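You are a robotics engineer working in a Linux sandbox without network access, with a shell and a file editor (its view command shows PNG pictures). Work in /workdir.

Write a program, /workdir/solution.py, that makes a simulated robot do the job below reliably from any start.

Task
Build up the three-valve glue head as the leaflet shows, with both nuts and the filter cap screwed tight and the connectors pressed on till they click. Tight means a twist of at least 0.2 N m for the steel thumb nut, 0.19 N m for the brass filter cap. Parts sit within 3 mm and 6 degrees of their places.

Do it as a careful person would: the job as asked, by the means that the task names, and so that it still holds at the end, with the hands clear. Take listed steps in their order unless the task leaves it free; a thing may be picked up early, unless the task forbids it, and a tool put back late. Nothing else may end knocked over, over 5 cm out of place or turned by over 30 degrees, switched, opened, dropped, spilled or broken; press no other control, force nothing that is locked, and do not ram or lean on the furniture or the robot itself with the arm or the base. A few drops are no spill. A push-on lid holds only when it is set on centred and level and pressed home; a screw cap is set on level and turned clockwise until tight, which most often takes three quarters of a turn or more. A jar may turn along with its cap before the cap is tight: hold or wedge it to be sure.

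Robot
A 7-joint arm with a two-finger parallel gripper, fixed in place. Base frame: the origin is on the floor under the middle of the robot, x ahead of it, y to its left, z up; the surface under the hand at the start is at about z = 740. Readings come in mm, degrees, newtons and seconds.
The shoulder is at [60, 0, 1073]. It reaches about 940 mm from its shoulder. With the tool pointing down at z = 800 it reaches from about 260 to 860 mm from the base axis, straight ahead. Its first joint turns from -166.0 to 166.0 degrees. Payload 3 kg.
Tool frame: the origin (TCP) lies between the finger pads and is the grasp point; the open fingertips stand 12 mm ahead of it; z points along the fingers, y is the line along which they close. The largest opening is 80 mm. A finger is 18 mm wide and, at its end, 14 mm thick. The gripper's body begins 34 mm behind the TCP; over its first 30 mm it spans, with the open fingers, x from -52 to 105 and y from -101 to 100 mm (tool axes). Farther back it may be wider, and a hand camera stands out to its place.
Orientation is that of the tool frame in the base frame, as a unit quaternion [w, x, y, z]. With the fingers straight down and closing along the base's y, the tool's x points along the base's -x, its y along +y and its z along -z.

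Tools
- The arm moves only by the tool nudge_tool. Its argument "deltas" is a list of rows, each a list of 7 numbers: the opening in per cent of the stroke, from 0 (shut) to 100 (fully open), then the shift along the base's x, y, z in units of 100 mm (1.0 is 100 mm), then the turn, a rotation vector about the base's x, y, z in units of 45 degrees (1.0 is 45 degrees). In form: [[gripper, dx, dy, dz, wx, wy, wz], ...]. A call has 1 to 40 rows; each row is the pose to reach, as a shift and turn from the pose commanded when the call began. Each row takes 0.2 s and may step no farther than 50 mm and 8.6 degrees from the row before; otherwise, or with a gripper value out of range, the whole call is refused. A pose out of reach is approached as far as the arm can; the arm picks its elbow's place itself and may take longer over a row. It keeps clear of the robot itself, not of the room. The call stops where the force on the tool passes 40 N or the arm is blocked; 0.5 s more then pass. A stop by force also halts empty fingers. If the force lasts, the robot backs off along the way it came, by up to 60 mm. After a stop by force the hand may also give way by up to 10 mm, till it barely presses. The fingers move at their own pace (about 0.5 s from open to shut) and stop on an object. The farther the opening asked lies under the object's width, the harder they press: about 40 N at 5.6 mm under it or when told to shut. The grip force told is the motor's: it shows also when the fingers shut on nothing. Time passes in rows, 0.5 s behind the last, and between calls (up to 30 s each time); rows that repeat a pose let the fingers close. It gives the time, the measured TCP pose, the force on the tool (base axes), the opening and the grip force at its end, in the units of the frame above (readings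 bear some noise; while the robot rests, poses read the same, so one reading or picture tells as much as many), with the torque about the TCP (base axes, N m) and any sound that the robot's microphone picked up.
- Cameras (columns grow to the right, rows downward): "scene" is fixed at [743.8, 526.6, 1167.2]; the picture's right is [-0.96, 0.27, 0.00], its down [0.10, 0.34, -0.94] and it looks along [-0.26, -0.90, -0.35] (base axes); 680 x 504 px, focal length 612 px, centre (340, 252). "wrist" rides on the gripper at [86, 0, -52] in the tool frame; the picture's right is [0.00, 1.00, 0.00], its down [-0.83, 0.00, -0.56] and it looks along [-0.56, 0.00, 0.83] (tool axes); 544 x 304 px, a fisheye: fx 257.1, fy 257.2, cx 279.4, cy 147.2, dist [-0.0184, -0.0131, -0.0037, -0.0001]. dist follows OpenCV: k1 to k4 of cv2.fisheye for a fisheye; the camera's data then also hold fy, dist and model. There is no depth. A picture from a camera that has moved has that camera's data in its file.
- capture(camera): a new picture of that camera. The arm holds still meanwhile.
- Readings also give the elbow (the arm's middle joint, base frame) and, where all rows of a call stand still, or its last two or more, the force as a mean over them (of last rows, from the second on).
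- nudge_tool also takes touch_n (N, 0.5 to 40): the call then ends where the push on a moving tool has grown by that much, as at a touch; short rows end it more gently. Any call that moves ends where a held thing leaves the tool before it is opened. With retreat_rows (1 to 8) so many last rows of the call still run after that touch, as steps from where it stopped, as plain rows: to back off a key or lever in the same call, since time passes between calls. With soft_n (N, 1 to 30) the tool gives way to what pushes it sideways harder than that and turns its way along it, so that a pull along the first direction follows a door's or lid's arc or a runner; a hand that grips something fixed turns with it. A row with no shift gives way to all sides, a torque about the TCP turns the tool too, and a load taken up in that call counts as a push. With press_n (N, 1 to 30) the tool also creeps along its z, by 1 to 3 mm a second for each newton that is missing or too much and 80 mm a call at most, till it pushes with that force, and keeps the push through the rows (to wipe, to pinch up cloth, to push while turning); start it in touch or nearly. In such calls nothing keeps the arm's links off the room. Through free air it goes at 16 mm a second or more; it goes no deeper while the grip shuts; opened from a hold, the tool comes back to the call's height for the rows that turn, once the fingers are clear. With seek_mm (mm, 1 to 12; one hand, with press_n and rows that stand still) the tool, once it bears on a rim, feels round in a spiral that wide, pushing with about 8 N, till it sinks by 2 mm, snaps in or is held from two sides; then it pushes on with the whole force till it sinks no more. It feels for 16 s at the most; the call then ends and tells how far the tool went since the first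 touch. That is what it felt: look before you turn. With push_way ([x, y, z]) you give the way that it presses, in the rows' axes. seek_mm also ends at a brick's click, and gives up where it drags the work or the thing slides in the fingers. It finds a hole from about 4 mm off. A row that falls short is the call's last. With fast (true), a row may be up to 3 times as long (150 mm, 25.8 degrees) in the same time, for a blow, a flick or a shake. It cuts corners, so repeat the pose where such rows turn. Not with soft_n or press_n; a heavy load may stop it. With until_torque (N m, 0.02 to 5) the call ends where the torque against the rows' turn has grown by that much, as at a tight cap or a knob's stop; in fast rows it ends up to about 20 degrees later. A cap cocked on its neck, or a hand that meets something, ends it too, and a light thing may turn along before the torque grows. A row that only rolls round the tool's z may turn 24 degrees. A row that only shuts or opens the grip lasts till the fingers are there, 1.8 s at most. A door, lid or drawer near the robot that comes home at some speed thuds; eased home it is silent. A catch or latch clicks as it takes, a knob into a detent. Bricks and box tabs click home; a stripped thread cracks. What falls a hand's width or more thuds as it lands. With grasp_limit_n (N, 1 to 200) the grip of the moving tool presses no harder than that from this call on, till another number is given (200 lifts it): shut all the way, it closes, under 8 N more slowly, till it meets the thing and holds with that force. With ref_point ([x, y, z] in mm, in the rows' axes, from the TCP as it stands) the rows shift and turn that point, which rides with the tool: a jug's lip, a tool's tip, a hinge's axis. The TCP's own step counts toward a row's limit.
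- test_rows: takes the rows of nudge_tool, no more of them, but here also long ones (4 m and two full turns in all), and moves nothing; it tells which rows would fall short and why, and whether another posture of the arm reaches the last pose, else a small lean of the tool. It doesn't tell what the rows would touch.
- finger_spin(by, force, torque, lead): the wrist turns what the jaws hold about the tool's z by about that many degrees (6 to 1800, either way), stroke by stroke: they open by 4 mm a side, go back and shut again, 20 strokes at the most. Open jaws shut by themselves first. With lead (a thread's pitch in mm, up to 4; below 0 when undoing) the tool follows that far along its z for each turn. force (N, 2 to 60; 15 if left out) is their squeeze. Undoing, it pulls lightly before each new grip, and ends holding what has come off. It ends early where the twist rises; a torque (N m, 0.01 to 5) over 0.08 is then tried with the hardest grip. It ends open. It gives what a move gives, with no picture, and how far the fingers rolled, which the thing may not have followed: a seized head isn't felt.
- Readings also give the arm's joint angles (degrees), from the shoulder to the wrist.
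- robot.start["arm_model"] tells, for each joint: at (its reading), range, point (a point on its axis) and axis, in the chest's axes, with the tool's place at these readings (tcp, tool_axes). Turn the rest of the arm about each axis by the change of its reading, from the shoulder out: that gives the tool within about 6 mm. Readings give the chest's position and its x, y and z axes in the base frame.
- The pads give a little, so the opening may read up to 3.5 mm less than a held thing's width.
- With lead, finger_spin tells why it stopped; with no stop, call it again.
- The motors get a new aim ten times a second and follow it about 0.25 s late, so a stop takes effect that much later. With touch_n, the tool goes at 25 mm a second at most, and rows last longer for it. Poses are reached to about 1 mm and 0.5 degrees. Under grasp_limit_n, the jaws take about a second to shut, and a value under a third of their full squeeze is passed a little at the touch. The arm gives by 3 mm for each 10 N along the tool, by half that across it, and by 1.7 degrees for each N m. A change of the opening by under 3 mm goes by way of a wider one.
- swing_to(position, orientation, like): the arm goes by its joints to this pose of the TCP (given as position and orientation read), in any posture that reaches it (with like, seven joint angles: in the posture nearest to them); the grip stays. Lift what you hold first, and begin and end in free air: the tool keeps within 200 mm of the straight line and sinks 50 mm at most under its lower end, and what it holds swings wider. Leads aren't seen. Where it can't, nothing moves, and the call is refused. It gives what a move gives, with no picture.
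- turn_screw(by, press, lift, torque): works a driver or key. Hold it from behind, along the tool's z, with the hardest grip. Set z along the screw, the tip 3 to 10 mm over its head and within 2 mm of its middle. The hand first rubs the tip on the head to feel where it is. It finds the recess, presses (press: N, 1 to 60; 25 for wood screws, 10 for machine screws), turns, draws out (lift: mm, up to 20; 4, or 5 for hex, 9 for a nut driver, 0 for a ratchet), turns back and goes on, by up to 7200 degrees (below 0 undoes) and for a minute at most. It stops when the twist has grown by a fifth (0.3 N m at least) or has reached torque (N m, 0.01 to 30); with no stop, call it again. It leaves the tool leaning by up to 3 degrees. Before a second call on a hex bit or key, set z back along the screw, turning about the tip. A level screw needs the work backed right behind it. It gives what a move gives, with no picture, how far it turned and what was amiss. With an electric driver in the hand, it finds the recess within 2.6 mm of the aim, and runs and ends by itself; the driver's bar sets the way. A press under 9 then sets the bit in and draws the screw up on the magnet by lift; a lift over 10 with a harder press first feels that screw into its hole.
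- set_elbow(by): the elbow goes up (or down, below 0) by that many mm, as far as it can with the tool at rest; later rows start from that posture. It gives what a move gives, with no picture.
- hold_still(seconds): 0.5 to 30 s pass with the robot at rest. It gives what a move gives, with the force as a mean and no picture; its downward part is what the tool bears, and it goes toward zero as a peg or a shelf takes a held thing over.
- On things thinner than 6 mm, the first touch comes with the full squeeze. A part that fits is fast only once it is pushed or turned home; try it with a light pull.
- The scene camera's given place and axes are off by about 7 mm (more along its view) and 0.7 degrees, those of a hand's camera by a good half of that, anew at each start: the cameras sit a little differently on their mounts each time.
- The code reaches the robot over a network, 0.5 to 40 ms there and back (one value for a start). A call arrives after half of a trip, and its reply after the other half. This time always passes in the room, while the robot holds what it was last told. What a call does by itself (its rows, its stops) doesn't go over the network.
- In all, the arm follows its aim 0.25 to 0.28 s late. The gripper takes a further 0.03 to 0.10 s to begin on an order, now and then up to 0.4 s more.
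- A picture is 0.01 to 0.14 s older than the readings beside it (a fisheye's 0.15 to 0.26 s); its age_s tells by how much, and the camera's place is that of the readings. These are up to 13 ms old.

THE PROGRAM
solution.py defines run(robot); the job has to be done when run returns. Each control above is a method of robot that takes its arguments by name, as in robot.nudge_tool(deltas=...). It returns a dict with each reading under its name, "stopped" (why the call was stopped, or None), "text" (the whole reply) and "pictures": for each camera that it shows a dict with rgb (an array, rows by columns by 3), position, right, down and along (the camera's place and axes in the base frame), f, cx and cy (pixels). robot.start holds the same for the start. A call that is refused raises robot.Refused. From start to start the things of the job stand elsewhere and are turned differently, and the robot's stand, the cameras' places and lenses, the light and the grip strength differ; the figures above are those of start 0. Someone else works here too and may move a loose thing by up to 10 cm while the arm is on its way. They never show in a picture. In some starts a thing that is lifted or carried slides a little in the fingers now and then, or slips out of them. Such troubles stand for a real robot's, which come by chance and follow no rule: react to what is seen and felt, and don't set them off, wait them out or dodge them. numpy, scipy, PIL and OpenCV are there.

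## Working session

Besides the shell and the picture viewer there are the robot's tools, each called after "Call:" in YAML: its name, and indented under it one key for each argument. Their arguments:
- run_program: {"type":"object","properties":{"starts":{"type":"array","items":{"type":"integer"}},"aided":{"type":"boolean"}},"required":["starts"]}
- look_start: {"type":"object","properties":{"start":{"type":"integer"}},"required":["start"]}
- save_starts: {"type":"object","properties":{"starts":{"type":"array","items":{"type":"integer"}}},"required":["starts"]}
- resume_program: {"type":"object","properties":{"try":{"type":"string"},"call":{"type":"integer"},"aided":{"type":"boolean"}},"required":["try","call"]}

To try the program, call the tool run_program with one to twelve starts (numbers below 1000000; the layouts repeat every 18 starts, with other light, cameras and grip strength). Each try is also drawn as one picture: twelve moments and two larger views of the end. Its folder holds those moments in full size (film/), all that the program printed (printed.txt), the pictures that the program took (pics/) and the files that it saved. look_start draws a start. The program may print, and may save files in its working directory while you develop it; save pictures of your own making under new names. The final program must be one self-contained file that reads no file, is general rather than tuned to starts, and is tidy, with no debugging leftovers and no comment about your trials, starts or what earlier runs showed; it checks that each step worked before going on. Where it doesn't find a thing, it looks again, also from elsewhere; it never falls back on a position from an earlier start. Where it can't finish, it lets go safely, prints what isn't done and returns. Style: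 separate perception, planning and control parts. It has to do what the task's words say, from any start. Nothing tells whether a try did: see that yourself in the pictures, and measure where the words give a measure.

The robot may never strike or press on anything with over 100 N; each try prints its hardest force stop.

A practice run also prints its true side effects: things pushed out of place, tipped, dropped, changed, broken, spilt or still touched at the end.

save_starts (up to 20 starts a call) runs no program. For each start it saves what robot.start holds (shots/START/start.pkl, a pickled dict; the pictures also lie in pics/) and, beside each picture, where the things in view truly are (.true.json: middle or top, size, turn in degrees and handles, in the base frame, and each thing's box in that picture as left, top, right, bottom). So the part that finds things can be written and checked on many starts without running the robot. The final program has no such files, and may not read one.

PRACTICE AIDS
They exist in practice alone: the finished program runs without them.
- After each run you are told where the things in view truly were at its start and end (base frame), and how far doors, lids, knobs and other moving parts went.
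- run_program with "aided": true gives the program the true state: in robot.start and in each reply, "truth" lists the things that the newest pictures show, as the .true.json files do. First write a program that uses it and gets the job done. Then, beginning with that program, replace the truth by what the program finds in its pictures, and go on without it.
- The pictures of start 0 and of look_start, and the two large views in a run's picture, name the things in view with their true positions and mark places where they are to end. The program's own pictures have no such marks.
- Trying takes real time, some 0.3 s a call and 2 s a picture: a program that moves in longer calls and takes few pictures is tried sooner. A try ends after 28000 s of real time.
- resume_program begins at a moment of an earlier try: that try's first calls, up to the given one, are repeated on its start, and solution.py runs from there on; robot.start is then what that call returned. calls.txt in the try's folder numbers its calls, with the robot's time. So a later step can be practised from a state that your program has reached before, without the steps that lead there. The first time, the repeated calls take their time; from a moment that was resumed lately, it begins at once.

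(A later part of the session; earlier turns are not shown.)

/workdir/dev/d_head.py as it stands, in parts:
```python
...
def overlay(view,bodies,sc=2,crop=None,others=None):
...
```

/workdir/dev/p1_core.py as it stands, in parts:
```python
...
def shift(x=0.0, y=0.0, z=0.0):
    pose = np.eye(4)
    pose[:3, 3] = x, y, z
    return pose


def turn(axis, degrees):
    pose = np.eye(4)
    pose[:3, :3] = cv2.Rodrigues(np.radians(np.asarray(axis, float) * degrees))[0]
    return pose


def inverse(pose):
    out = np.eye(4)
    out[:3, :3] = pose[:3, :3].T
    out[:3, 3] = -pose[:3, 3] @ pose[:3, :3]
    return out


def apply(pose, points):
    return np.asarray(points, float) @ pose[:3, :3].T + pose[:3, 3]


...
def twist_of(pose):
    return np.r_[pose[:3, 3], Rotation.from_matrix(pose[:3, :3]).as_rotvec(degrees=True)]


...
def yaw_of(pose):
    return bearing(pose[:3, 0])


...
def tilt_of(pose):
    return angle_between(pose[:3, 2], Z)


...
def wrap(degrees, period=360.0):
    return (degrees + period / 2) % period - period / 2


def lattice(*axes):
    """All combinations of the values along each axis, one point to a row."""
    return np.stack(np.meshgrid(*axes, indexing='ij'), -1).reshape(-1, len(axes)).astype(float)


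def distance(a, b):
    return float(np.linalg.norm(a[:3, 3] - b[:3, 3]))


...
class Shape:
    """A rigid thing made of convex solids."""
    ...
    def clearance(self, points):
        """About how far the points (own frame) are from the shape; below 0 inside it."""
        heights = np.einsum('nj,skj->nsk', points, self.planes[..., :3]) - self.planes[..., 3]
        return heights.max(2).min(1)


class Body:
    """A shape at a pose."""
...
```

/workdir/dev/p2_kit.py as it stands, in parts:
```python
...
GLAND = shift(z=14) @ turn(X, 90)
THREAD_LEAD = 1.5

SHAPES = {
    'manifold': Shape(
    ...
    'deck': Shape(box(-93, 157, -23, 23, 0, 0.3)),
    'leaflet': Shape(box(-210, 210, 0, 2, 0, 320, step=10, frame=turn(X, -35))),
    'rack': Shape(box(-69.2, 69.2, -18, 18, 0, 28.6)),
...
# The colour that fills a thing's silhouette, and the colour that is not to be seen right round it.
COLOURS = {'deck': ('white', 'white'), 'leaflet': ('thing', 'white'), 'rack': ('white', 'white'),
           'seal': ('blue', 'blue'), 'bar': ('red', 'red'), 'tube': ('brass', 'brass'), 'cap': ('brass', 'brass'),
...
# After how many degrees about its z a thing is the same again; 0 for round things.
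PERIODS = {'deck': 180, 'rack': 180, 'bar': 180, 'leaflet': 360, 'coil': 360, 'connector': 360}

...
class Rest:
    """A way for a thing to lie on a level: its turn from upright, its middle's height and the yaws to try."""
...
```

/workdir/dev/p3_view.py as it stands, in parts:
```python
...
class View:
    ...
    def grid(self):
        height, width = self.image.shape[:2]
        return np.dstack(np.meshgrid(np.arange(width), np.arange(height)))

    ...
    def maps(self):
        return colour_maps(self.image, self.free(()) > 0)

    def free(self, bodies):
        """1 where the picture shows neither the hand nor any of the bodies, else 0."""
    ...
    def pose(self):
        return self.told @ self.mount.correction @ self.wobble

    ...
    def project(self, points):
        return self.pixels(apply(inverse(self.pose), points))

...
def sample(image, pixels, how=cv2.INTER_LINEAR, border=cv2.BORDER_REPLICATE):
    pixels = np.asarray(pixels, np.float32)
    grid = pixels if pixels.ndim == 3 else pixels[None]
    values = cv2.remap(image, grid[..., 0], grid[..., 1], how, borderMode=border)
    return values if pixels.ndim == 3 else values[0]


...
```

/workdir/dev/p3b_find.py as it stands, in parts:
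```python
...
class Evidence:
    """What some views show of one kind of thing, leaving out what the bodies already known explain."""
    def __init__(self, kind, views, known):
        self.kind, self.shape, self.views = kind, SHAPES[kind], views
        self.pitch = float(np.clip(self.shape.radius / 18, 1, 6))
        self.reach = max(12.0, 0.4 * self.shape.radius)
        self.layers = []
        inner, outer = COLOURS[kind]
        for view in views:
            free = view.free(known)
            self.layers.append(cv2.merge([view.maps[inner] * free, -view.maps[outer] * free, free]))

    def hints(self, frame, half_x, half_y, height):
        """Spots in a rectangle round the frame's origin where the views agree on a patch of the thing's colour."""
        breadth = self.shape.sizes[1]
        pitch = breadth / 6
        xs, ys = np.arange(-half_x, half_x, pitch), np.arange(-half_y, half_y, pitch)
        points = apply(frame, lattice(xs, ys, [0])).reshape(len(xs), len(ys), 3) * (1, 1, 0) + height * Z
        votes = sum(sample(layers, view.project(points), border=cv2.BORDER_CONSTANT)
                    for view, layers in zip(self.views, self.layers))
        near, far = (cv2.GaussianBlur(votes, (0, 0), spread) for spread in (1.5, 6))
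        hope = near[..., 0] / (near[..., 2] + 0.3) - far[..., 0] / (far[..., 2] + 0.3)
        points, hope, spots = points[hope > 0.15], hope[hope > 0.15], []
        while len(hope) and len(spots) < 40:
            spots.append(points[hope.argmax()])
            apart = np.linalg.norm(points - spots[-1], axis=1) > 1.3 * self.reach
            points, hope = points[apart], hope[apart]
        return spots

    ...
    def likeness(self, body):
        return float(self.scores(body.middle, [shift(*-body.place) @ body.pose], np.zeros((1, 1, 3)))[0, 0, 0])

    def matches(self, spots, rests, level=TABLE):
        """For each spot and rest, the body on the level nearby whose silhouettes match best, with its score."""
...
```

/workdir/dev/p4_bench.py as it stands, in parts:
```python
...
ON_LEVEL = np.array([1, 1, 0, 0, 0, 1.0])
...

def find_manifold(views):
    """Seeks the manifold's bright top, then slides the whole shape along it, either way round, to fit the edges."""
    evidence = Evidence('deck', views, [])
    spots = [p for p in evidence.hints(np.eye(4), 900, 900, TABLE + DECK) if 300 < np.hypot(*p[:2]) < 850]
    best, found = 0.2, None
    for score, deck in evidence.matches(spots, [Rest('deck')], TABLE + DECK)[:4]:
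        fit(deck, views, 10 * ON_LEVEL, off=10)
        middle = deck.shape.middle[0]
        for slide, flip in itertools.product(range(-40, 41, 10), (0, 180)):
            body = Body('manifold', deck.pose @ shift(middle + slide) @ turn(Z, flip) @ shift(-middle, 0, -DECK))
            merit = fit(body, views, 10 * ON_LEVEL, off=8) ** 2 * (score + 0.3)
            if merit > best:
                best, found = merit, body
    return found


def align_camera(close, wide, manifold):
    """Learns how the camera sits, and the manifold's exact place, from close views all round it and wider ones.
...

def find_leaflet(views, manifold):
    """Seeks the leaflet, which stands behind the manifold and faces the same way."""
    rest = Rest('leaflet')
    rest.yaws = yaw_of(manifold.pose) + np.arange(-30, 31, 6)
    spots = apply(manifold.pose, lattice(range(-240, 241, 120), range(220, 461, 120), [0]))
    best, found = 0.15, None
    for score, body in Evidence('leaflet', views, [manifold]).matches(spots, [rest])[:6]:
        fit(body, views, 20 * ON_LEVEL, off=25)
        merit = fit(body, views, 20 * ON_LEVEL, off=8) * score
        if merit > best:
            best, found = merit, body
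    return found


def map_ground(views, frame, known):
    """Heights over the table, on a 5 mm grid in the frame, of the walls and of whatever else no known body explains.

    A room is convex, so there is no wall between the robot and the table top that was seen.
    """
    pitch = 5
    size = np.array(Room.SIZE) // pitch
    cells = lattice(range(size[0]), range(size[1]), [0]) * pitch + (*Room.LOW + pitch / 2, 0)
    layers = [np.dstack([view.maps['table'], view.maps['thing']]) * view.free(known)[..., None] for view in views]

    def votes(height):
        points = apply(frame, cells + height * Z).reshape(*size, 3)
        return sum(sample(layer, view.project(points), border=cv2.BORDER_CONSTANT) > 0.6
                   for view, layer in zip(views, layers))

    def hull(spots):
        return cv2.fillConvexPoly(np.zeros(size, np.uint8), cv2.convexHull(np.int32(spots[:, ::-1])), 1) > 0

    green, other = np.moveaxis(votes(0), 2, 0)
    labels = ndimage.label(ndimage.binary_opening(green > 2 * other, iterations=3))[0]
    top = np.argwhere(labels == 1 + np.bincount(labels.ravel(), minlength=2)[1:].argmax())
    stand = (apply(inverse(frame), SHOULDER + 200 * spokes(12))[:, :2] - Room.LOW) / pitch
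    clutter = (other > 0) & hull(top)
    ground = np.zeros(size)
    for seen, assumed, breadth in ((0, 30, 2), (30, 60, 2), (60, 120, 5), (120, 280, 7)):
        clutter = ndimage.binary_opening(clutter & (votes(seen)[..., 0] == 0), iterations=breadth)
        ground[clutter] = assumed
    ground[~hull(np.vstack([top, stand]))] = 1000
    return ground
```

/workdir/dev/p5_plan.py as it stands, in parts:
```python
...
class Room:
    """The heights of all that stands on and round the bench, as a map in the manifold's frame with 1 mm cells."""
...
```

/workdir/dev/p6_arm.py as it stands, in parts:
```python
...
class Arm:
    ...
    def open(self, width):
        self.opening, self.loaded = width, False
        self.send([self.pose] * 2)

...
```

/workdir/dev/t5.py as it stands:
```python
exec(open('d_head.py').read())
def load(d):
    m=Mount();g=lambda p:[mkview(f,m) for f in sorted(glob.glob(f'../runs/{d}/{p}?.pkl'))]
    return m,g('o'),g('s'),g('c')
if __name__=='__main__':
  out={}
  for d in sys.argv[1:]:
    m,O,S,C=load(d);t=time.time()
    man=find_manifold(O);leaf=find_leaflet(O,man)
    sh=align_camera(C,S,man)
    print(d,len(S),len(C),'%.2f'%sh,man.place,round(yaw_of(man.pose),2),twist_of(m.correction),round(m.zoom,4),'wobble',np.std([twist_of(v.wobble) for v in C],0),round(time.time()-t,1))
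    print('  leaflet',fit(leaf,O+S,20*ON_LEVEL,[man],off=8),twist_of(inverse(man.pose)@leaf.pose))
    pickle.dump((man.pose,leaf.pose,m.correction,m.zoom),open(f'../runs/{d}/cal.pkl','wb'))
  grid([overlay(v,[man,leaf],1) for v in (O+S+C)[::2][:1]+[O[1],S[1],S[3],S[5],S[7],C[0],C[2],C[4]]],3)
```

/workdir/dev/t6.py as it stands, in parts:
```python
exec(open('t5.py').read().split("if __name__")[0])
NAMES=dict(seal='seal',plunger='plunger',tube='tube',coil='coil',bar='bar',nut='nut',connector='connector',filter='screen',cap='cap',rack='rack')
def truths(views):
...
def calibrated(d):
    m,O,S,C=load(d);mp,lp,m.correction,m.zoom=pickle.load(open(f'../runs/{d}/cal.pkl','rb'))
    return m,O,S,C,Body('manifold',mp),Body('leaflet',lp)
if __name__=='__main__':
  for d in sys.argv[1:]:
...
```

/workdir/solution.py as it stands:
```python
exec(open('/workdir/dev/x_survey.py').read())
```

```bash
cd /workdir/dev; python - <<'E'
s=open('p3b_find.py').read()
s=s.replace("self.reach = max(12.0, 0.4 * self.shape.radius)","self.reach = float(np.clip(0.4 * self.shape.radius, 12, 50))")
s=s.replace("def hints(self, frame, half_x, half_y, height):","def hints(self, frame, half_x, half_y, height, allowed):")
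s=s.replace("""        points, hope, spots = points[hope > 0.15], hope[hope > 0.15], []
        while len(hope) and len(spots) < 40:""","""        hopeful = (hope > 0.12) & allowed(points)
        points, hope, spots = points[hopeful], hope[hopeful], []
        while len(hope) and len(spots) < 40:""")
open('p3b_find.py','w').write(s)
s=open('p4_bench.py').read()
s=s.replace("""    spots = [p for p in evidence.hints(np.eye(4), 900, 900, TABLE + DECK) if 300 < np.hypot(*p[:2]) < 850]
""","""    spots = evidence.hints(np.eye(4), 900, 900, TABLE + DECK, lambda p: abs(np.hypot(p[..., 0], p[..., 1]) - 580) < 280)
""")
s=s.replace("lattice(range(-240, 241, 120), range(220, 461, 120), [0])","lattice(range(-200, 301, 100), range(230, 431, 100), [0])").replace(".matches(spots, [rest])[:6]",".matches(spots, [rest])[:10]")
s=s.replace('''    A room is convex, so there is no wall between the robot and the table top that was seen.
''','''    A room is convex, so there is no wall between the robot and the table top that was seen.
    Also gives where on that grid a part may lie.
''')
s=s.replace("""    ground = np.zeros(size)
""","""    bulky = ndimage.binary_dilation(ndimage.binary_opening(clutter & (green == 0), iterations=7), iterations=5)
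    ground = np.zeros(size)
""").replace("    return ground\n","    return ground, hull(top) & ~bulky\n")
s+='''

def look_alikes(body):
    """The body, and poses of it that a rough match of silhouettes does not tell from its own."""
    moves = [np.eye(4)]
    if body.kind in ('bar', 'rack'):
        moves += [shift(x) for x in (-20, -10, 10, 20)]
    elif body.kind in PERIODS and tilt_of(body.pose) % 170 < 20:
        moves += [turn(Z, yaw) for yaw in (90, 180, 270)]
    return [Body(body.kind, body.pose @ move) for move in moves]


class Bench:
    """What is known of the things on the bench."""
    SEARCH_ORDER = ('bar', 'cap', 'tube', 'seal', 'rack', 'coil', 'connector', 'nut', 'filter', 'plunger')
    CONVINCING = 0.45

    def __init__(self, manifold, leaflet, views):
        self.manifold, self.leaflet = manifold, leaflet
        self.loose, self.fitted = [], {}
        self.chart(views)

    @property
    def bodies(self):
        return [self.manifold, self.leaflet, *self.loose, *self.fitted.values()]

    def chart(self, views):
        self.ground, self.top = map_ground(views, self.manifold.pose, self.bodies)

    def room(self, without=None):
        return Room(self.manifold.pose, self.ground, [b for b in self.bodies if b is not without])

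    def on_table(self, points):
        cells = (apply(inverse(self.manifold.pose), points)[..., :2] - Room.LOW) // 5
        cells = np.clip(cells.astype(int), 0, np.subtract(self.top.shape, 1))
        return self.top[cells[..., 0], cells[..., 1]]

    def of_kind(self, kind):
        return [b for b in self.loose if b.kind == kind]

    def missing(self, kind):
        count = len(PARTS[kind].seats) if kind in PARTS else 1
        return count - sum(b.kind == kind for b in self.bodies)

    def is_clear(self, body):
        """Whether the body's core lies outside all that is known."""
        core = (body.points + 2 * body.middle) / 3
        return all(other.shape.clearance(apply(inverse(other.pose), core)).min() > 0 for other in self.bodies)

    def candidates(self, kind, views, area, spins, level):
        """Bodies of the kind that the views show in the area, each with its merit, the best first."""
        evidence = Evidence(kind, views, self.bodies)
        rests = [Rest(kind, spin) for spin in spins]
        spots = evidence.hints(*area, level + np.mean([rest.height for rest in rests]), self.on_table)
        tried, found = [], []
        for _, match in evidence.matches(spots, rests, level):
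            same = any(np.linalg.norm(match.middle - b.middle) < 5 and abs(match.pose[2] - b.pose[2]).max() < 0.1
                       for b in tried)
            if not same and len(tried) < 3 * len(rests) + 3 * self.missing(kind):
                tried.append(match)
                for body in look_alikes(match):
                    share = fit(body, views, (5, 5, 0, 0, 0, 10), self.bodies, off=4)
                    if share > 0.3:
                        found.append((share * (evidence.likeness(body) + 0.3), body))
        return sorted(found, key=lambda entry: -entry[0])

    def search(self, views, area, tumbled=False):
        """Adds the missing things that the views show in the area (a frame and two half widths)."""
        for kind in self.SEARCH_ORDER:
            if kind == 'plunger':
                self.stock_rack(views)
            spins = [np.eye(4)] * (kind != 'plunger') + list(PARTS[kind].lies if tumbled and kind in PARTS else [])
            if self.missing(kind) and spins:
                for merit, body in self.candidates(kind, views, area, spins, TABLE):
                    if merit > self.CONVINCING and self.missing(kind) and self.is_clear(body):
                        body.merit = merit
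                        self.loose.append(body)

    def stock_rack(self, views):
        for rack, slot in itertools.product(self.of_kind('rack'), RACK_SLOTS):
            body = Body('plunger', rack.pose @ slot)
            if self.missing('plunger') and all(distance(b.pose, body.pose) > 10 for b in self.of_kind('plunger')):
                body.merit = fit(body, views, ON_LEVEL, self.bodies, off=2)
                if body.merit > 0.4:
                    self.loose.append(body)
'''
open('p4_bench.py','w').write(s)
E
cat > t7.py <<'E'
exec(open('t6.py').read().split("if __name__")[0].replace(".split(\"if __name__\")[0])","[:open('t5.py').read().index('if __'+'name__')])") if 0 else open('t5.py').read().split("if __name__")[0])
NAMES=dict(seal='seal',plunger='plunger',tube='tube',coil='coil',bar='bar',nut='nut',connector='connector',filter='screen',cap='cap',rack='rack')
def truths(views):
    out=[]
    for v in views:
        for t in v.truth or []:
            if not any(t['name']==o['name'] and np.linalg.norm(np.subtract(t['centre'],o['centre']))<5 for o in out): out.append(t)
    return out
def calibrated(d):
    m,O,S,C=load(d)
    if not os.path.exists(f'../runs/{d}/cal.pkl'):
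        man=find_manifold(O);print('align',align_camera(C,S,man));pickle.dump((man.pose,None,m.correction,m.zoom),open(f'../runs/{d}/cal.pkl','wb'))
    mp,lp,m.correction,m.zoom=pickle.load(open(f'../runs/{d}/cal.pkl','rb'))
    man=Body('manifold',mp);return m,O,S,C,man,find_leaflet(O,man)
def picture(bench):
    im=np.uint8(np.clip(np.sqrt(bench.room().heights)*13,0,255));im=cv2.cvtColor(im,cv2.COLOR_GRAY2BGR)
    im[...,1]=np.maximum(im[...,1],60*cv2.resize(np.uint8(bench.top),Room.SIZE[::-1],interpolation=0))
    return cv2.resize(np.ascontiguousarray(im.transpose(1,0,2)[::-1]),None,fx=.3,fy=.3,interpolation=cv2.INTER_AREA)
if __name__=='__main__':
  ims=[]
  for d in sys.argv[1:]:
    t0=time.time();m,O,S,C,man,leaf=calibrated(d);T=truths(O+S+C);V=S+C
    sh=fit(leaf,O+S,20*ON_LEVEL,[man],off=8)
    bench=Bench(man,leaf,O+S);bench.search(V,(man.pose,540,340));bench.chart(O+V)
    print(d,'leaf %.2f'%sh,twist_of(inverse(man.pose)@leaf.pose)[[0,1,5]],'missing',{k:bench.missing(k) for k in Bench.SEARCH_ORDER if bench.missing(k)},round(time.time()-t0,1),'s')
    txt=[];errs=[]
    for b in bench.loose:
        near=min(T,key=lambda t:np.linalg.norm((t['centre']-b.middle)[:2]));dd=(near['centre']-b.middle)[:2]
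        ok=NAMES[b.kind] in near['name'] and np.hypot(*dd)<6
        if ok: errs.append(dd)
        dy=wrap(yaw_of(b.pose)-near['yaw'],PERIODS.get(b.kind,1e-6))
        txt.append('%s %.2f%s'%(b.kind[:4],b.merit,('(%.1f,%.0f)'%(np.hypot(*dd),dy) if np.hypot(*dd)>1.3 or abs(dy)>1.5 else '') if ok else '?'))
    print('  ',' '.join(txt),'err',np.mean(errs,0),np.std(errs,0))
    pickle.dump(dict(man=man.pose,leaf=leaf.pose,loose=[(b.kind,b.pose) for b in bench.loose],ground=bench.ground,top=bench.top),open(f'../runs/{d}/bench.pkl','wb'))
    ims.append(picture(bench))
  grid(ims,4)
E
python t7.py 019_start24 019_start25 019_start26 019_start27
```

```text
019_start24 leaf 0.62 [140.26 234.47   4.25] missing {} 34.5 s
   bar 0.96 cap 0.89? tube 0.95 tube 0.92 tube 0.90 seal 0.95 seal 0.91 seal 0.91 rack 0.84? coil 0.84 coil 0.78 coil 0.70 conn 0.88 conn 0.85 conn 0.80? nut 0.79? nut 0.70? filt 0.68 plun 0.83 plun 0.83 plun 0.83(1.4,-0) err [0.62 0.16] [0.38 0.26]
019_start25 leaf 0.45 [ 62.64 191.52  -0.24] missing {} 31.3 s
   bar 0.99(1.5,0) cap 0.97? tube 0.96(1.8,0) tube 0.93 tube 0.91 seal 0.95 seal 0.93(1.7,-0) seal 0.91 rack 0.66? coil 0.81 coil 0.79(1.6,-1) coil 0.67(1.3,0) conn 0.87(1.5,1) conn 0.86? conn 0.85(0.9,-2) nut 0.70? nut 0.64? filt 0.62 plun 0.86 plun 0.86 plun 0.83(1.4,0) err [1.09 0.38] [0.33 0.29]
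019_start26 leaf 0.25 [-37.84 117.3   -1.9 ] missing {'bar': 1, 'tube': 1, 'connector': 1, 'nut': 1} 29.1 s
   cap 0.88? tube 0.90 tube 0.74 seal 0.94 seal 0.87 seal 0.80 rack 0.69? coil 0.71 coil 0.66 coil 0.62 conn 0.81 conn 0.71(0.1,2) nut 0.60? filt 0.59 plun 0.81 plun 0.83 plun 0.84 err [ 0.31 -0.08] [0.35 0.26]Traceback (most recent call last):
  File "/workdir/dev/t7.py", line 23, in <module>
    sh=fit(leaf,O+S,20*ON_LEVEL,[man],off=8)
  File "/workdir/dev/p3_view.py", line 202, in fit
    first = shift(*body.middle) if frame is None else frame
                   ^^^^^^^^^^^
AttributeError: 'NoneType' object has no attribute 'middle'
```

View /workdir/view/m.png

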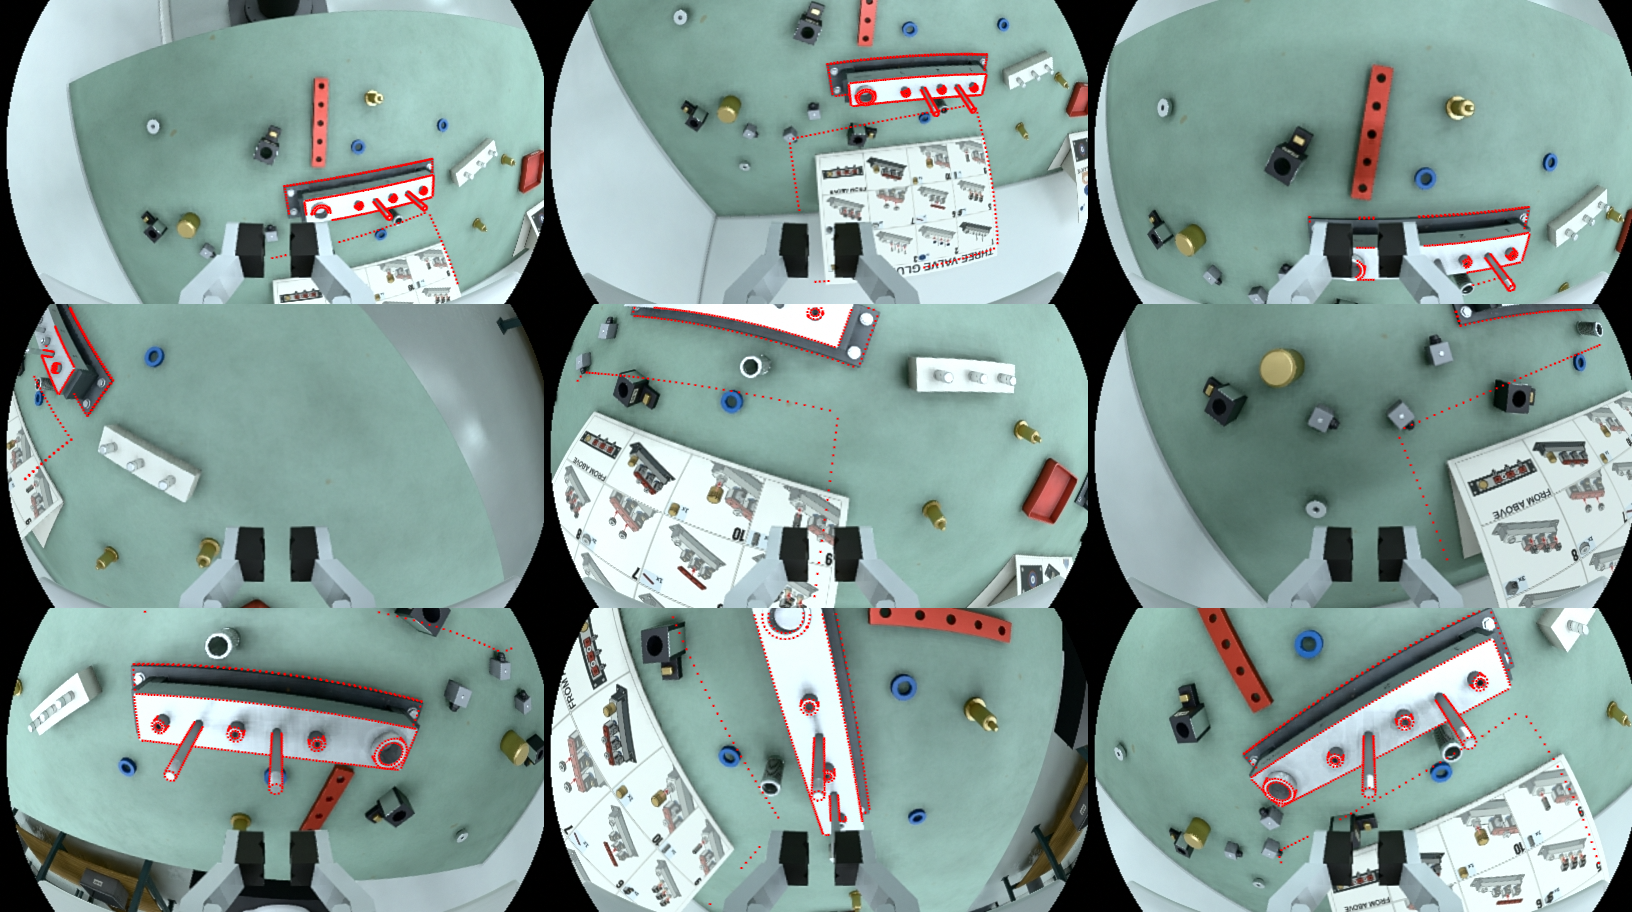

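```bash
cd /workdir/dev; python - <<'E'
s=open('p4_bench.py').read()
a=s.index("def find_leaflet(");b=s.index("def map_ground(")
s=s[:a]+'''def find_leaflet(views, manifold):
    """Seeks the leaflet behind the manifold by its lower border: paper on the inside of it, table on the outside."""
    def border(grow):
        half = LEAFLET_HALF_WIDTH + grow
        return np.vstack([lattice(np.linspace(-half, half, 15), [0], [-grow]), lattice((-half, half), [0], (20, 45, 70))])

    inside, outside = apply(LEAFLET_LEAN, border(-7)), apply(LEAFLET_LEAN, border(7))
    places = lattice(range(-300, 351, 8), range(100, 451, 6), [0])
    layers = [np.dstack([view.maps['thing'], view.maps['table']]) * view.free([manifold])[..., None] for view in views]
    best, found = 0.5, None
    for yaw in np.arange(-24, 25, 2):
        votes = np.zeros(len(places))
        for (view, layer), (k, points) in itertools.product(zip(views, layers), enumerate((inside, outside))):
            pixels = view.project(apply(manifold.pose, places[:, None] + apply(turn(Z, yaw), points)))
            votes += sample(layer, pixels, border=cv2.BORDER_CONSTANT)[..., k].mean(1) / 2 / len(views)
        if votes.max() > best:
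            best, found = votes.max(), Body('leaflet', manifold.pose @ shift(*places[votes.argmax()]) @ turn(Z, yaw))
    return found if found and fit(found, views, 10 * ON_LEVEL, [manifold], off=8) > 0.3 else None


'''+s[b:]
open('p4_bench.py','w').write(s)
s=open('p2_kit.py').read()
s=s.replace("THREAD_LEAD = 1.5\n","THREAD_LEAD = 1.5\nLEAFLET_HALF_WIDTH, LEAFLET_LEAN = 210.0, turn(X, -35)\n").replace("box(-210, 210, 0, 2, 0, 320, step=10, frame=turn(X, -35))","box(-LEAFLET_HALF_WIDTH, LEAFLET_HALF_WIDTH, 0, 2, 0, 320, step=10, frame=LEAFLET_LEAN)").replace(" 'leaflet': ('thing', 'white'),","").replace(" 'leaflet': 360,","")
open('p2_kit.py','w').write(s)
E
cat > t8.py <<'E'
exec(open('t7.py').read().split("\nif __name__==")[0])
for d in sys.argv[1:]:
    t0=time.time();m,O,S,C,man,leaf=calibrated(d);print(d,twist_of(inverse(man.pose)@leaf.pose)[[0,1,5]],time.time()-t0)
    for hw,ln,h in [(210,35,320),(205,35,320),(215,35,320),(220,35,320),(210,33,320),(210,37,320),(210,35,310),(210,35,330)]:
        b=Body('leaflet',leaf.pose,Shape(box(-hw,hw,0,1,0,h,step=10,frame=turn(X,-ln))));fit(b,O+S+C,10*ON_LEVEL,[man],off=8);print('  ',hw,ln,h,'%.2f'%fit(b,O+S+C,10*ON_LEVEL,[man],off=3),end='')
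    print()
E
python t8.py 019_start24 019_start25 019_start26 019_start27
```

```text
Traceback (most recent call last):
  File "/workdir/dev/t8.py", line 3, in <module>
    t0=time.time();m,O,S,C,man,leaf=calibrated(d);print(d,twist_of(inverse(man.pose)@leaf.pose)[[0,1,5]],time.time()-t0)
                                                                                     ^^^^^^^^^
AttributeError: 'NoneType' object has no attribute 'pose'
```

```bash
cd /workdir/dev; sed -i 's/    return found if found and fit(found/    print("leafvotes",best)\n    return found if found and fit(found/; s/best, found = 0.5, None/best, found = 0.25, None/' p4_bench.py; python t8.py 019_start24 019_start25 019_start26 019_start27
```

```text
leafvotes 0.6062539666891098Traceback (most recent call last):
  File "/workdir/dev/t8.py", line 3, in <module>
    t0=time.time();m,O,S,C,man,leaf=calibrated(d);print(d,twist_of(inverse(man.pose)@leaf.pose)[[0,1,5]],time.time()-t0)
                                                                                     ^^^^^^^^^
AttributeError: 'NoneType' object has no attribute 'pose'
```

```bash
cd /workdir/dev; cat > t9.py <<'E'
exec(open('t5.py').read().split("if __name__")[0])
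src=open('p4_bench.py').read().replace("return found if found and fit(found, views, 10 * ON_LEVEL, [manifold], off=8) > 0.3 else None","return found");exec(src)
d='019_start24';m,O,S,C=load(d);mp,lp,m.correction,m.zoom=pickle.load(open(f'../runs/{d}/cal.pkl','rb'));man=Body('manifold',mp)
l=find_leaflet(O,man);print(twist_of(inverse(mp)@l.pose));ims=[overlay(v,[l],1) for v in O]
print(fit(l,O,10*ON_LEVEL,[man],off=8),twist_of(inverse(mp)@l.pose))
grid(ims+[cv2.cvtColor(np.uint8(255*v.maps[k]*v.free([man])),cv2.COLOR_GRAY2BGR) for k in ('thing','table') for v in O],2)
E
python t9.py
```

```text
leafvotes 0.6062539666891098
[-260.  130.    0.   -0.   -0.  -12.]
0.21180771043637822 [-258.56  125.37    0.     -0.     -0.     -9.64]
```

View /workdir/view/m.png

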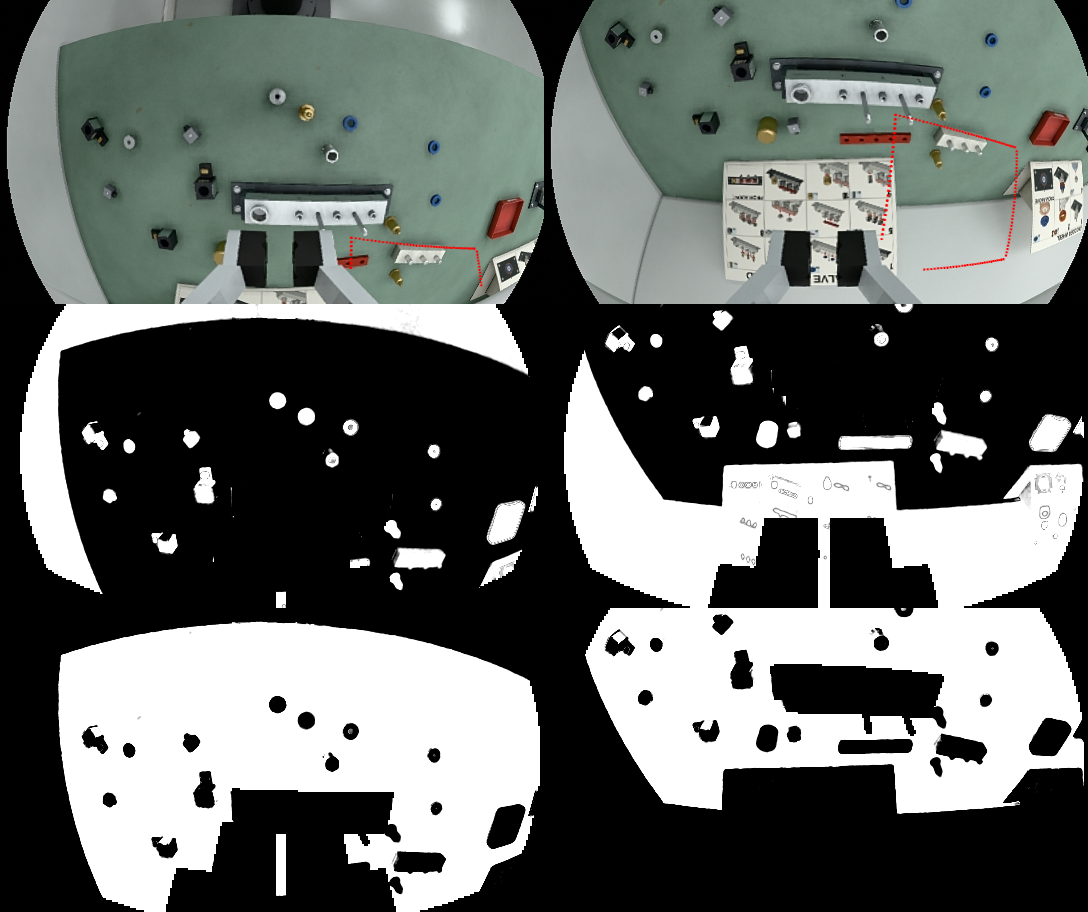

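```bash
cd /workdir/dev; python - <<'E'
s=open('p4_bench.py').read()
a=s.index("    inside, outside = apply(LEAFLET_LEAN");b=s.index("        if votes.max() > best:")
s=s[:a]+'''    def votes_for(colour, grow, yaw):
        points = apply(manifold.pose, places[:, None] + apply(turn(Z, yaw) @ LEAFLET_LEAN, border(grow)))
        return np.array([sample(view.maps[colour] * view.free([manifold]), view.project(points),
                                border=cv2.BORDER_CONSTANT) for view in views])

    places = lattice(range(-300, 351, 8), range(100, 451, 6), [0])
    best, found = 0.5, None
    for yaw in np.arange(-24, 25, 2):
        votes = (votes_for('thing', -7, yaw) * votes_for('table', 7, yaw)).max(0).mean(1)
'''+s[b:]
open('p4_bench.py','w').write(s)
E
python t8.py 019_start24 019_start25 019_start26 019_start27; sed -i '/leafvotes/d' p4_bench.py
```

```text
leafvotes 0.98629504
019_start24 [128.57 231.58   2.38] 1.0334391593933105
   210 35 320 0.54   205 35 320 0.53   215 35 320 0.54   220 35 320 0.49   210 33 320 0.55   210 37 320 0.52   210 35 310 0.55   210 35 330 0.54
leafvotes 0.9390569
019_start25 [ 34.12 193.63  -0.29] 0.9732003211975098
   210 35 320 0.51   205 35 320 0.51   215 35 320 0.49   220 35 320 0.48   210 33 320 0.53   210 37 320 0.51   210 35 310 0.52   210 35 330 0.51
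leafvotes 0.8918377
019_start26 [ -7.99 230.59   0.35] 1.003589391708374
   210 35 320 0.55   205 35 320 0.50   215 35 320 0.49   220 35 320 0.47   210 33 320 0.57   210 37 320 0.53   210 35 310 0.56   210 35 330 0.55
leafvotes 0.933698
019_start27 [101.58 192.69   5.32] 0.9793756008148193
   210 35 320 0.52   205 35 320 0.47   215 35 320 0.49   220 35 320 0.48   210 33 320 0.53   210 37 320 0.51   210 35 310 0.52   210 35 330 0.52
```

```bash
cd /workdir/dev; sed -i 's/turn(X, -35)/turn(X, -33)/' p2_kit.py; sed -i 's/best, found = 0.25, None/best, found = 0.5, None/' p4_bench.py; python t7.py 019_start24 019_start25 019_start26 019_start27
```

```text
019_start24 leaf 0.58 [135.31 234.88   4.33] missing {} 32.6 s
   bar 0.96 cap 0.89? tube 0.95 tube 0.92 tube 0.90 seal 0.95 seal 0.91 seal 0.91 rack 0.84? coil 0.84 coil 0.78 coil 0.70 conn 0.88 conn 0.85 conn 0.80? nut 0.79? nut 0.70? filt 0.68 plun 0.83 plun 0.83 plun 0.83(1.4,-0) err [0.62 0.16] [0.38 0.26]
019_start25 leaf 0.49 [ 36.03 192.16  -0.04] missing {} 31.8 s
   bar 0.99(1.5,0) cap 0.97? tube 0.96(1.8,0) tube 0.93 tube 0.91 seal 0.95 seal 0.93(1.7,-0) seal 0.91 rack 0.66? coil 0.81 coil 0.79(1.6,-1) coil 0.67(1.3,0) conn 0.87(1.5,1) conn 0.86? conn 0.85(0.9,-2) nut 0.70? nut 0.64? filt 0.62 plun 0.86 plun 0.86 plun 0.83(1.4,0) err [1.09 0.38] [0.33 0.29]
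019_start26 leaf 0.56 [ -9.38 229.93   0.06] missing {} 31.4 s
   bar 0.88 cap 0.88? tube 0.90 tube 0.88 tube 0.66 seal 0.94 seal 0.87 seal 0.80 rack 0.73? coil 0.71 coil 0.66 coil 0.62 conn 0.81 conn 0.79? conn 0.71(0.1,2) nut 0.70? nut 0.60? filt 0.59 plun 0.81 plun 0.83 plun 0.84 err [ 0.38 -0.12] [0.39 0.26]
019_start27 leaf 0.53 [103.2  190.     5.23] missing {} 31.7 s
   bar 0.97 cap 0.85? tube 0.95 tube 0.91 tube 0.87(1.4,0) seal 0.90 seal 0.90 seal 0.87 rack 0.60? coil 0.77(1.5,-0) coil 0.77 coil 0.75 conn 0.86(1.3,-1) conn 0.81 conn 0.77 nut 0.72? nut 0.72? filt 0.61 plun 0.88(1.4,-0) plun 0.90 plun 0.89 err [0.9  0.36] [0.35 0.3 ]
```

View /workdir/view/m.png

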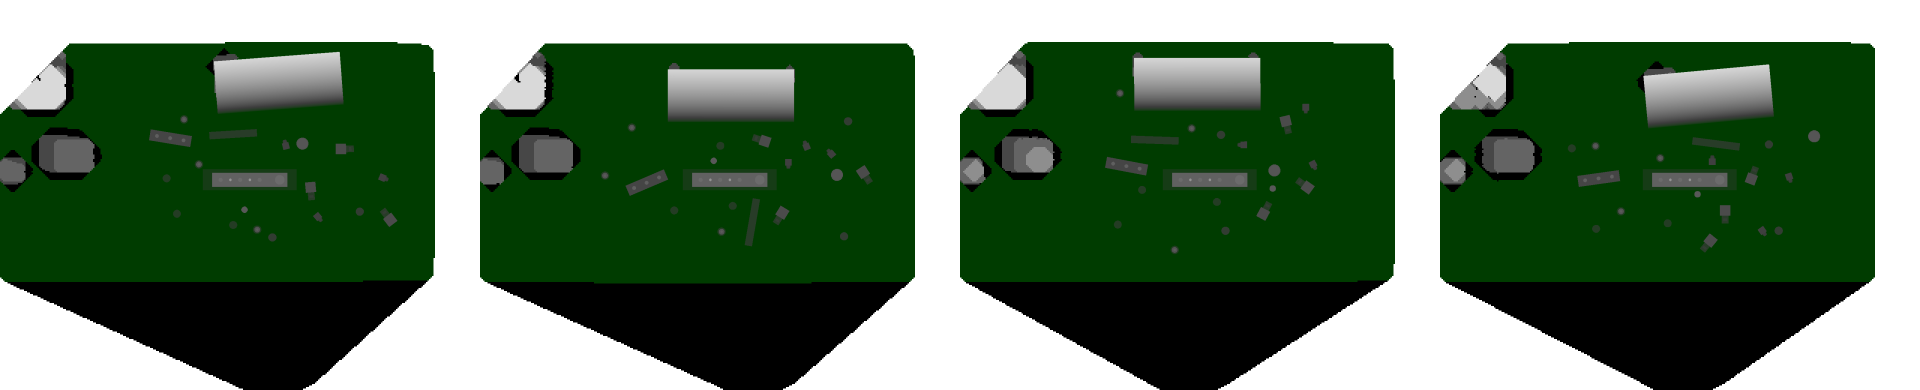

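```bash
cd /workdir/runs; for d in 013 014 015 016; do echo == $d; grep -n "screw(\|press_n\|finger_spin" ${d}_start0/solution.py | cut -c1-220; done; grep -A1 "tighten\|run down" 014_start0/printed.txt | cut -c1-170 | head -30; grep "  turn" 014_start0/printed.txt | cut -c1-150 | tail -4;  grep -A1 "tighten\|run down" 016_start0/printed.txt | cut -c1-170 | head -20
```

```text
== 013
20:                a.send([a.aim]*2,press_n=10,seek_mm=4);a.say('  seek',MAN)
25:            a.reading=robot.finger_spin(by=1800,force=15,torque=0.3,lead=1.5);a.aim=a.pose
== 014
12:        screw(a,MAN@shift(x,0,0),0,1.5,26,15,8)
== 015
15:            a.send([a.aim]*5,press_n=f);a.say(f'  press {f}',MAN);print(at())
== 016
20:        ok=a.move(a.aim@turn(Z,50),angle=8,until_torque=0.35,press_n=4);a.say('turn',MAN)
21:        if ok: ok=a.move(a.aim@turn(Z,50),angle=8,until_torque=0.35,press_n=4);a.say('turn',MAN)
33:        a.send([a.aim]*2,press_n=25,seek_mm=3);a.say(f'  seek',MAN);print(at())
run down 2204.7000000000003 79.3 s
  tighten p [-31.8   0.4 135.6] F [-1.6, -0.6, 2.9] T [0.01, 0.11, 0.13] w 25.3 ff 39.7 t 470.2 | mean force: [-1.66, -0.79, 2.24]
-152.8
  tighten p [-31.8   0.5 135.5] F [-2.4, -2.0, 1.2] T [-0.01, 0.09, 0.14] w 25.3 ff 40.1 t 472.0 | mean force: [-3.3, -2.04, 0.62]
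-145.5
  tighten p [-31.8   0.4 135.5] F [-1.7, 1.4, 6.8] T [0.03, 0.11, 0.16] w 25.3 ff 40.3 t 473.7 | mean force: [-1.37, 0.97, 4.46]
-138.0
  tighten p [-31.7   0.4 135.5] F [-5.0, -1.6, 2.8] T [-0.02, -0.15, 0.13] w 25.3 ff 39.9 t 475.4 | mean force: [-4.81, -1.27, 3.18]
-130.6
  tighten p [-31.5   0.4 135.4] F [-2.8, 0.8, 2.2] T [0.03, 0.18, 0.26] w 25.3 ff 39.9 t 477.2 | mean force: [-4.19, 0.86, 3.19]
-123.4
  tighten p [-31.6   0.2 135.3] F [-2.8, -0.8, 1.7] T [-0.04, -0.03, 0.33] w 25.4 ff 39.7 t 479.7 | mean force: [-4.29, -0.47, 3.2]
-115.6
  tighten p [-31.5   0.2 135.1] F [-3.3, -2.7, 0.1] T [-0.1, -0.08, 0.26] w 25.7 ff 39.7 t 481.9 | mean force: [-3.94, -1.48, 0.98]
-107.7
  tighten p [-31.8  -0.3 135. ] F [-2.7, -1.4, 0.1] T [0.05, 0.22, 0.06] w 25.7 ff 40.3 t 483.6 | mean force: [-4.11, -0.74, 0.89]
-100.0
  tighten p [-31.6  -0.3 134.9] F [-3.2, 0.5, 0.8] T [0.06, 0.13, 0.14] w 25.2 ff 39.2 t 485.3 | mean force: [-2.97, 1.32, 1.08]
-92.6
  tighten p [-32.3  -0.3 134.8] F [-2.1, -0.2, -0.6] T [0.03, 0.07, 0.22] w 25.4 ff 39.7 t 487.9 | mean force: [-3.92, 0.98, 1.02]
-85.1
  tighten p [-32.9  -0.3 135. ] F [0.7, 2.6, -0.3] T [-0.13, -0.12, 0.26] w 25.7 ff 40.1 t 490.4 | mean force: [-0.75, 2.12, 0.21]
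-78.0
  tighten p [-32.2  -0.3 135. ] F [-2.4, -0.9, 1.0] T [-0.09, -0.09, 0.12] w 25.5 ff 40.1 t 492.1 | mean force: [-3.36, 1.19, 2.44]
-69.9
--
run down 2068.8 64.6 s
  tighten p [ 32.9  -0.  129.9] F [-3.6, -0.9, 2.1] T [0.05, 0.11, 0.24] w 25.6 ff 40.0 t 629.6 | mean force: [-5.05, 0.04, 2.86]
-154.0
  tighten p [ 33.    0.2 129.7] F [-1.9, 1.0, 2.2] T [-0.05, -0.03, 0.22] w 25.6 ff 40.1 t 632.5 | mean force: [-1.34, -0.16, 2.79]
  turn p [ 33.1  -0.3 133.3] F [-3.0, 0.6, 0.7] T [0.03, 0.0, -0.05] w 26.0 ff 11.8 t 588.3 | 
  turn p [ 32.4  -0.5 131.8] F [-3.2, 2.2, 2.3] T [-0.02, 0.01, -0.03] w 26.0 ff 12.3 t 599.1 | 
  turn p [ 32.9  -0.4 131.3] F [3.0, 2.5, -0.1] T [0.02, 0.04, -0.03] w 25.9 ff 11.9 t 610.7 | 
  turn p [ 33.9  -1.1 131.1] F [1.1, -0.9, 0.3] T [0.02, 0.02, -0.02] w 26.0 ff 12.3 t 620.3 | stopped in row 8: the torque grew by the amount asked; 
```

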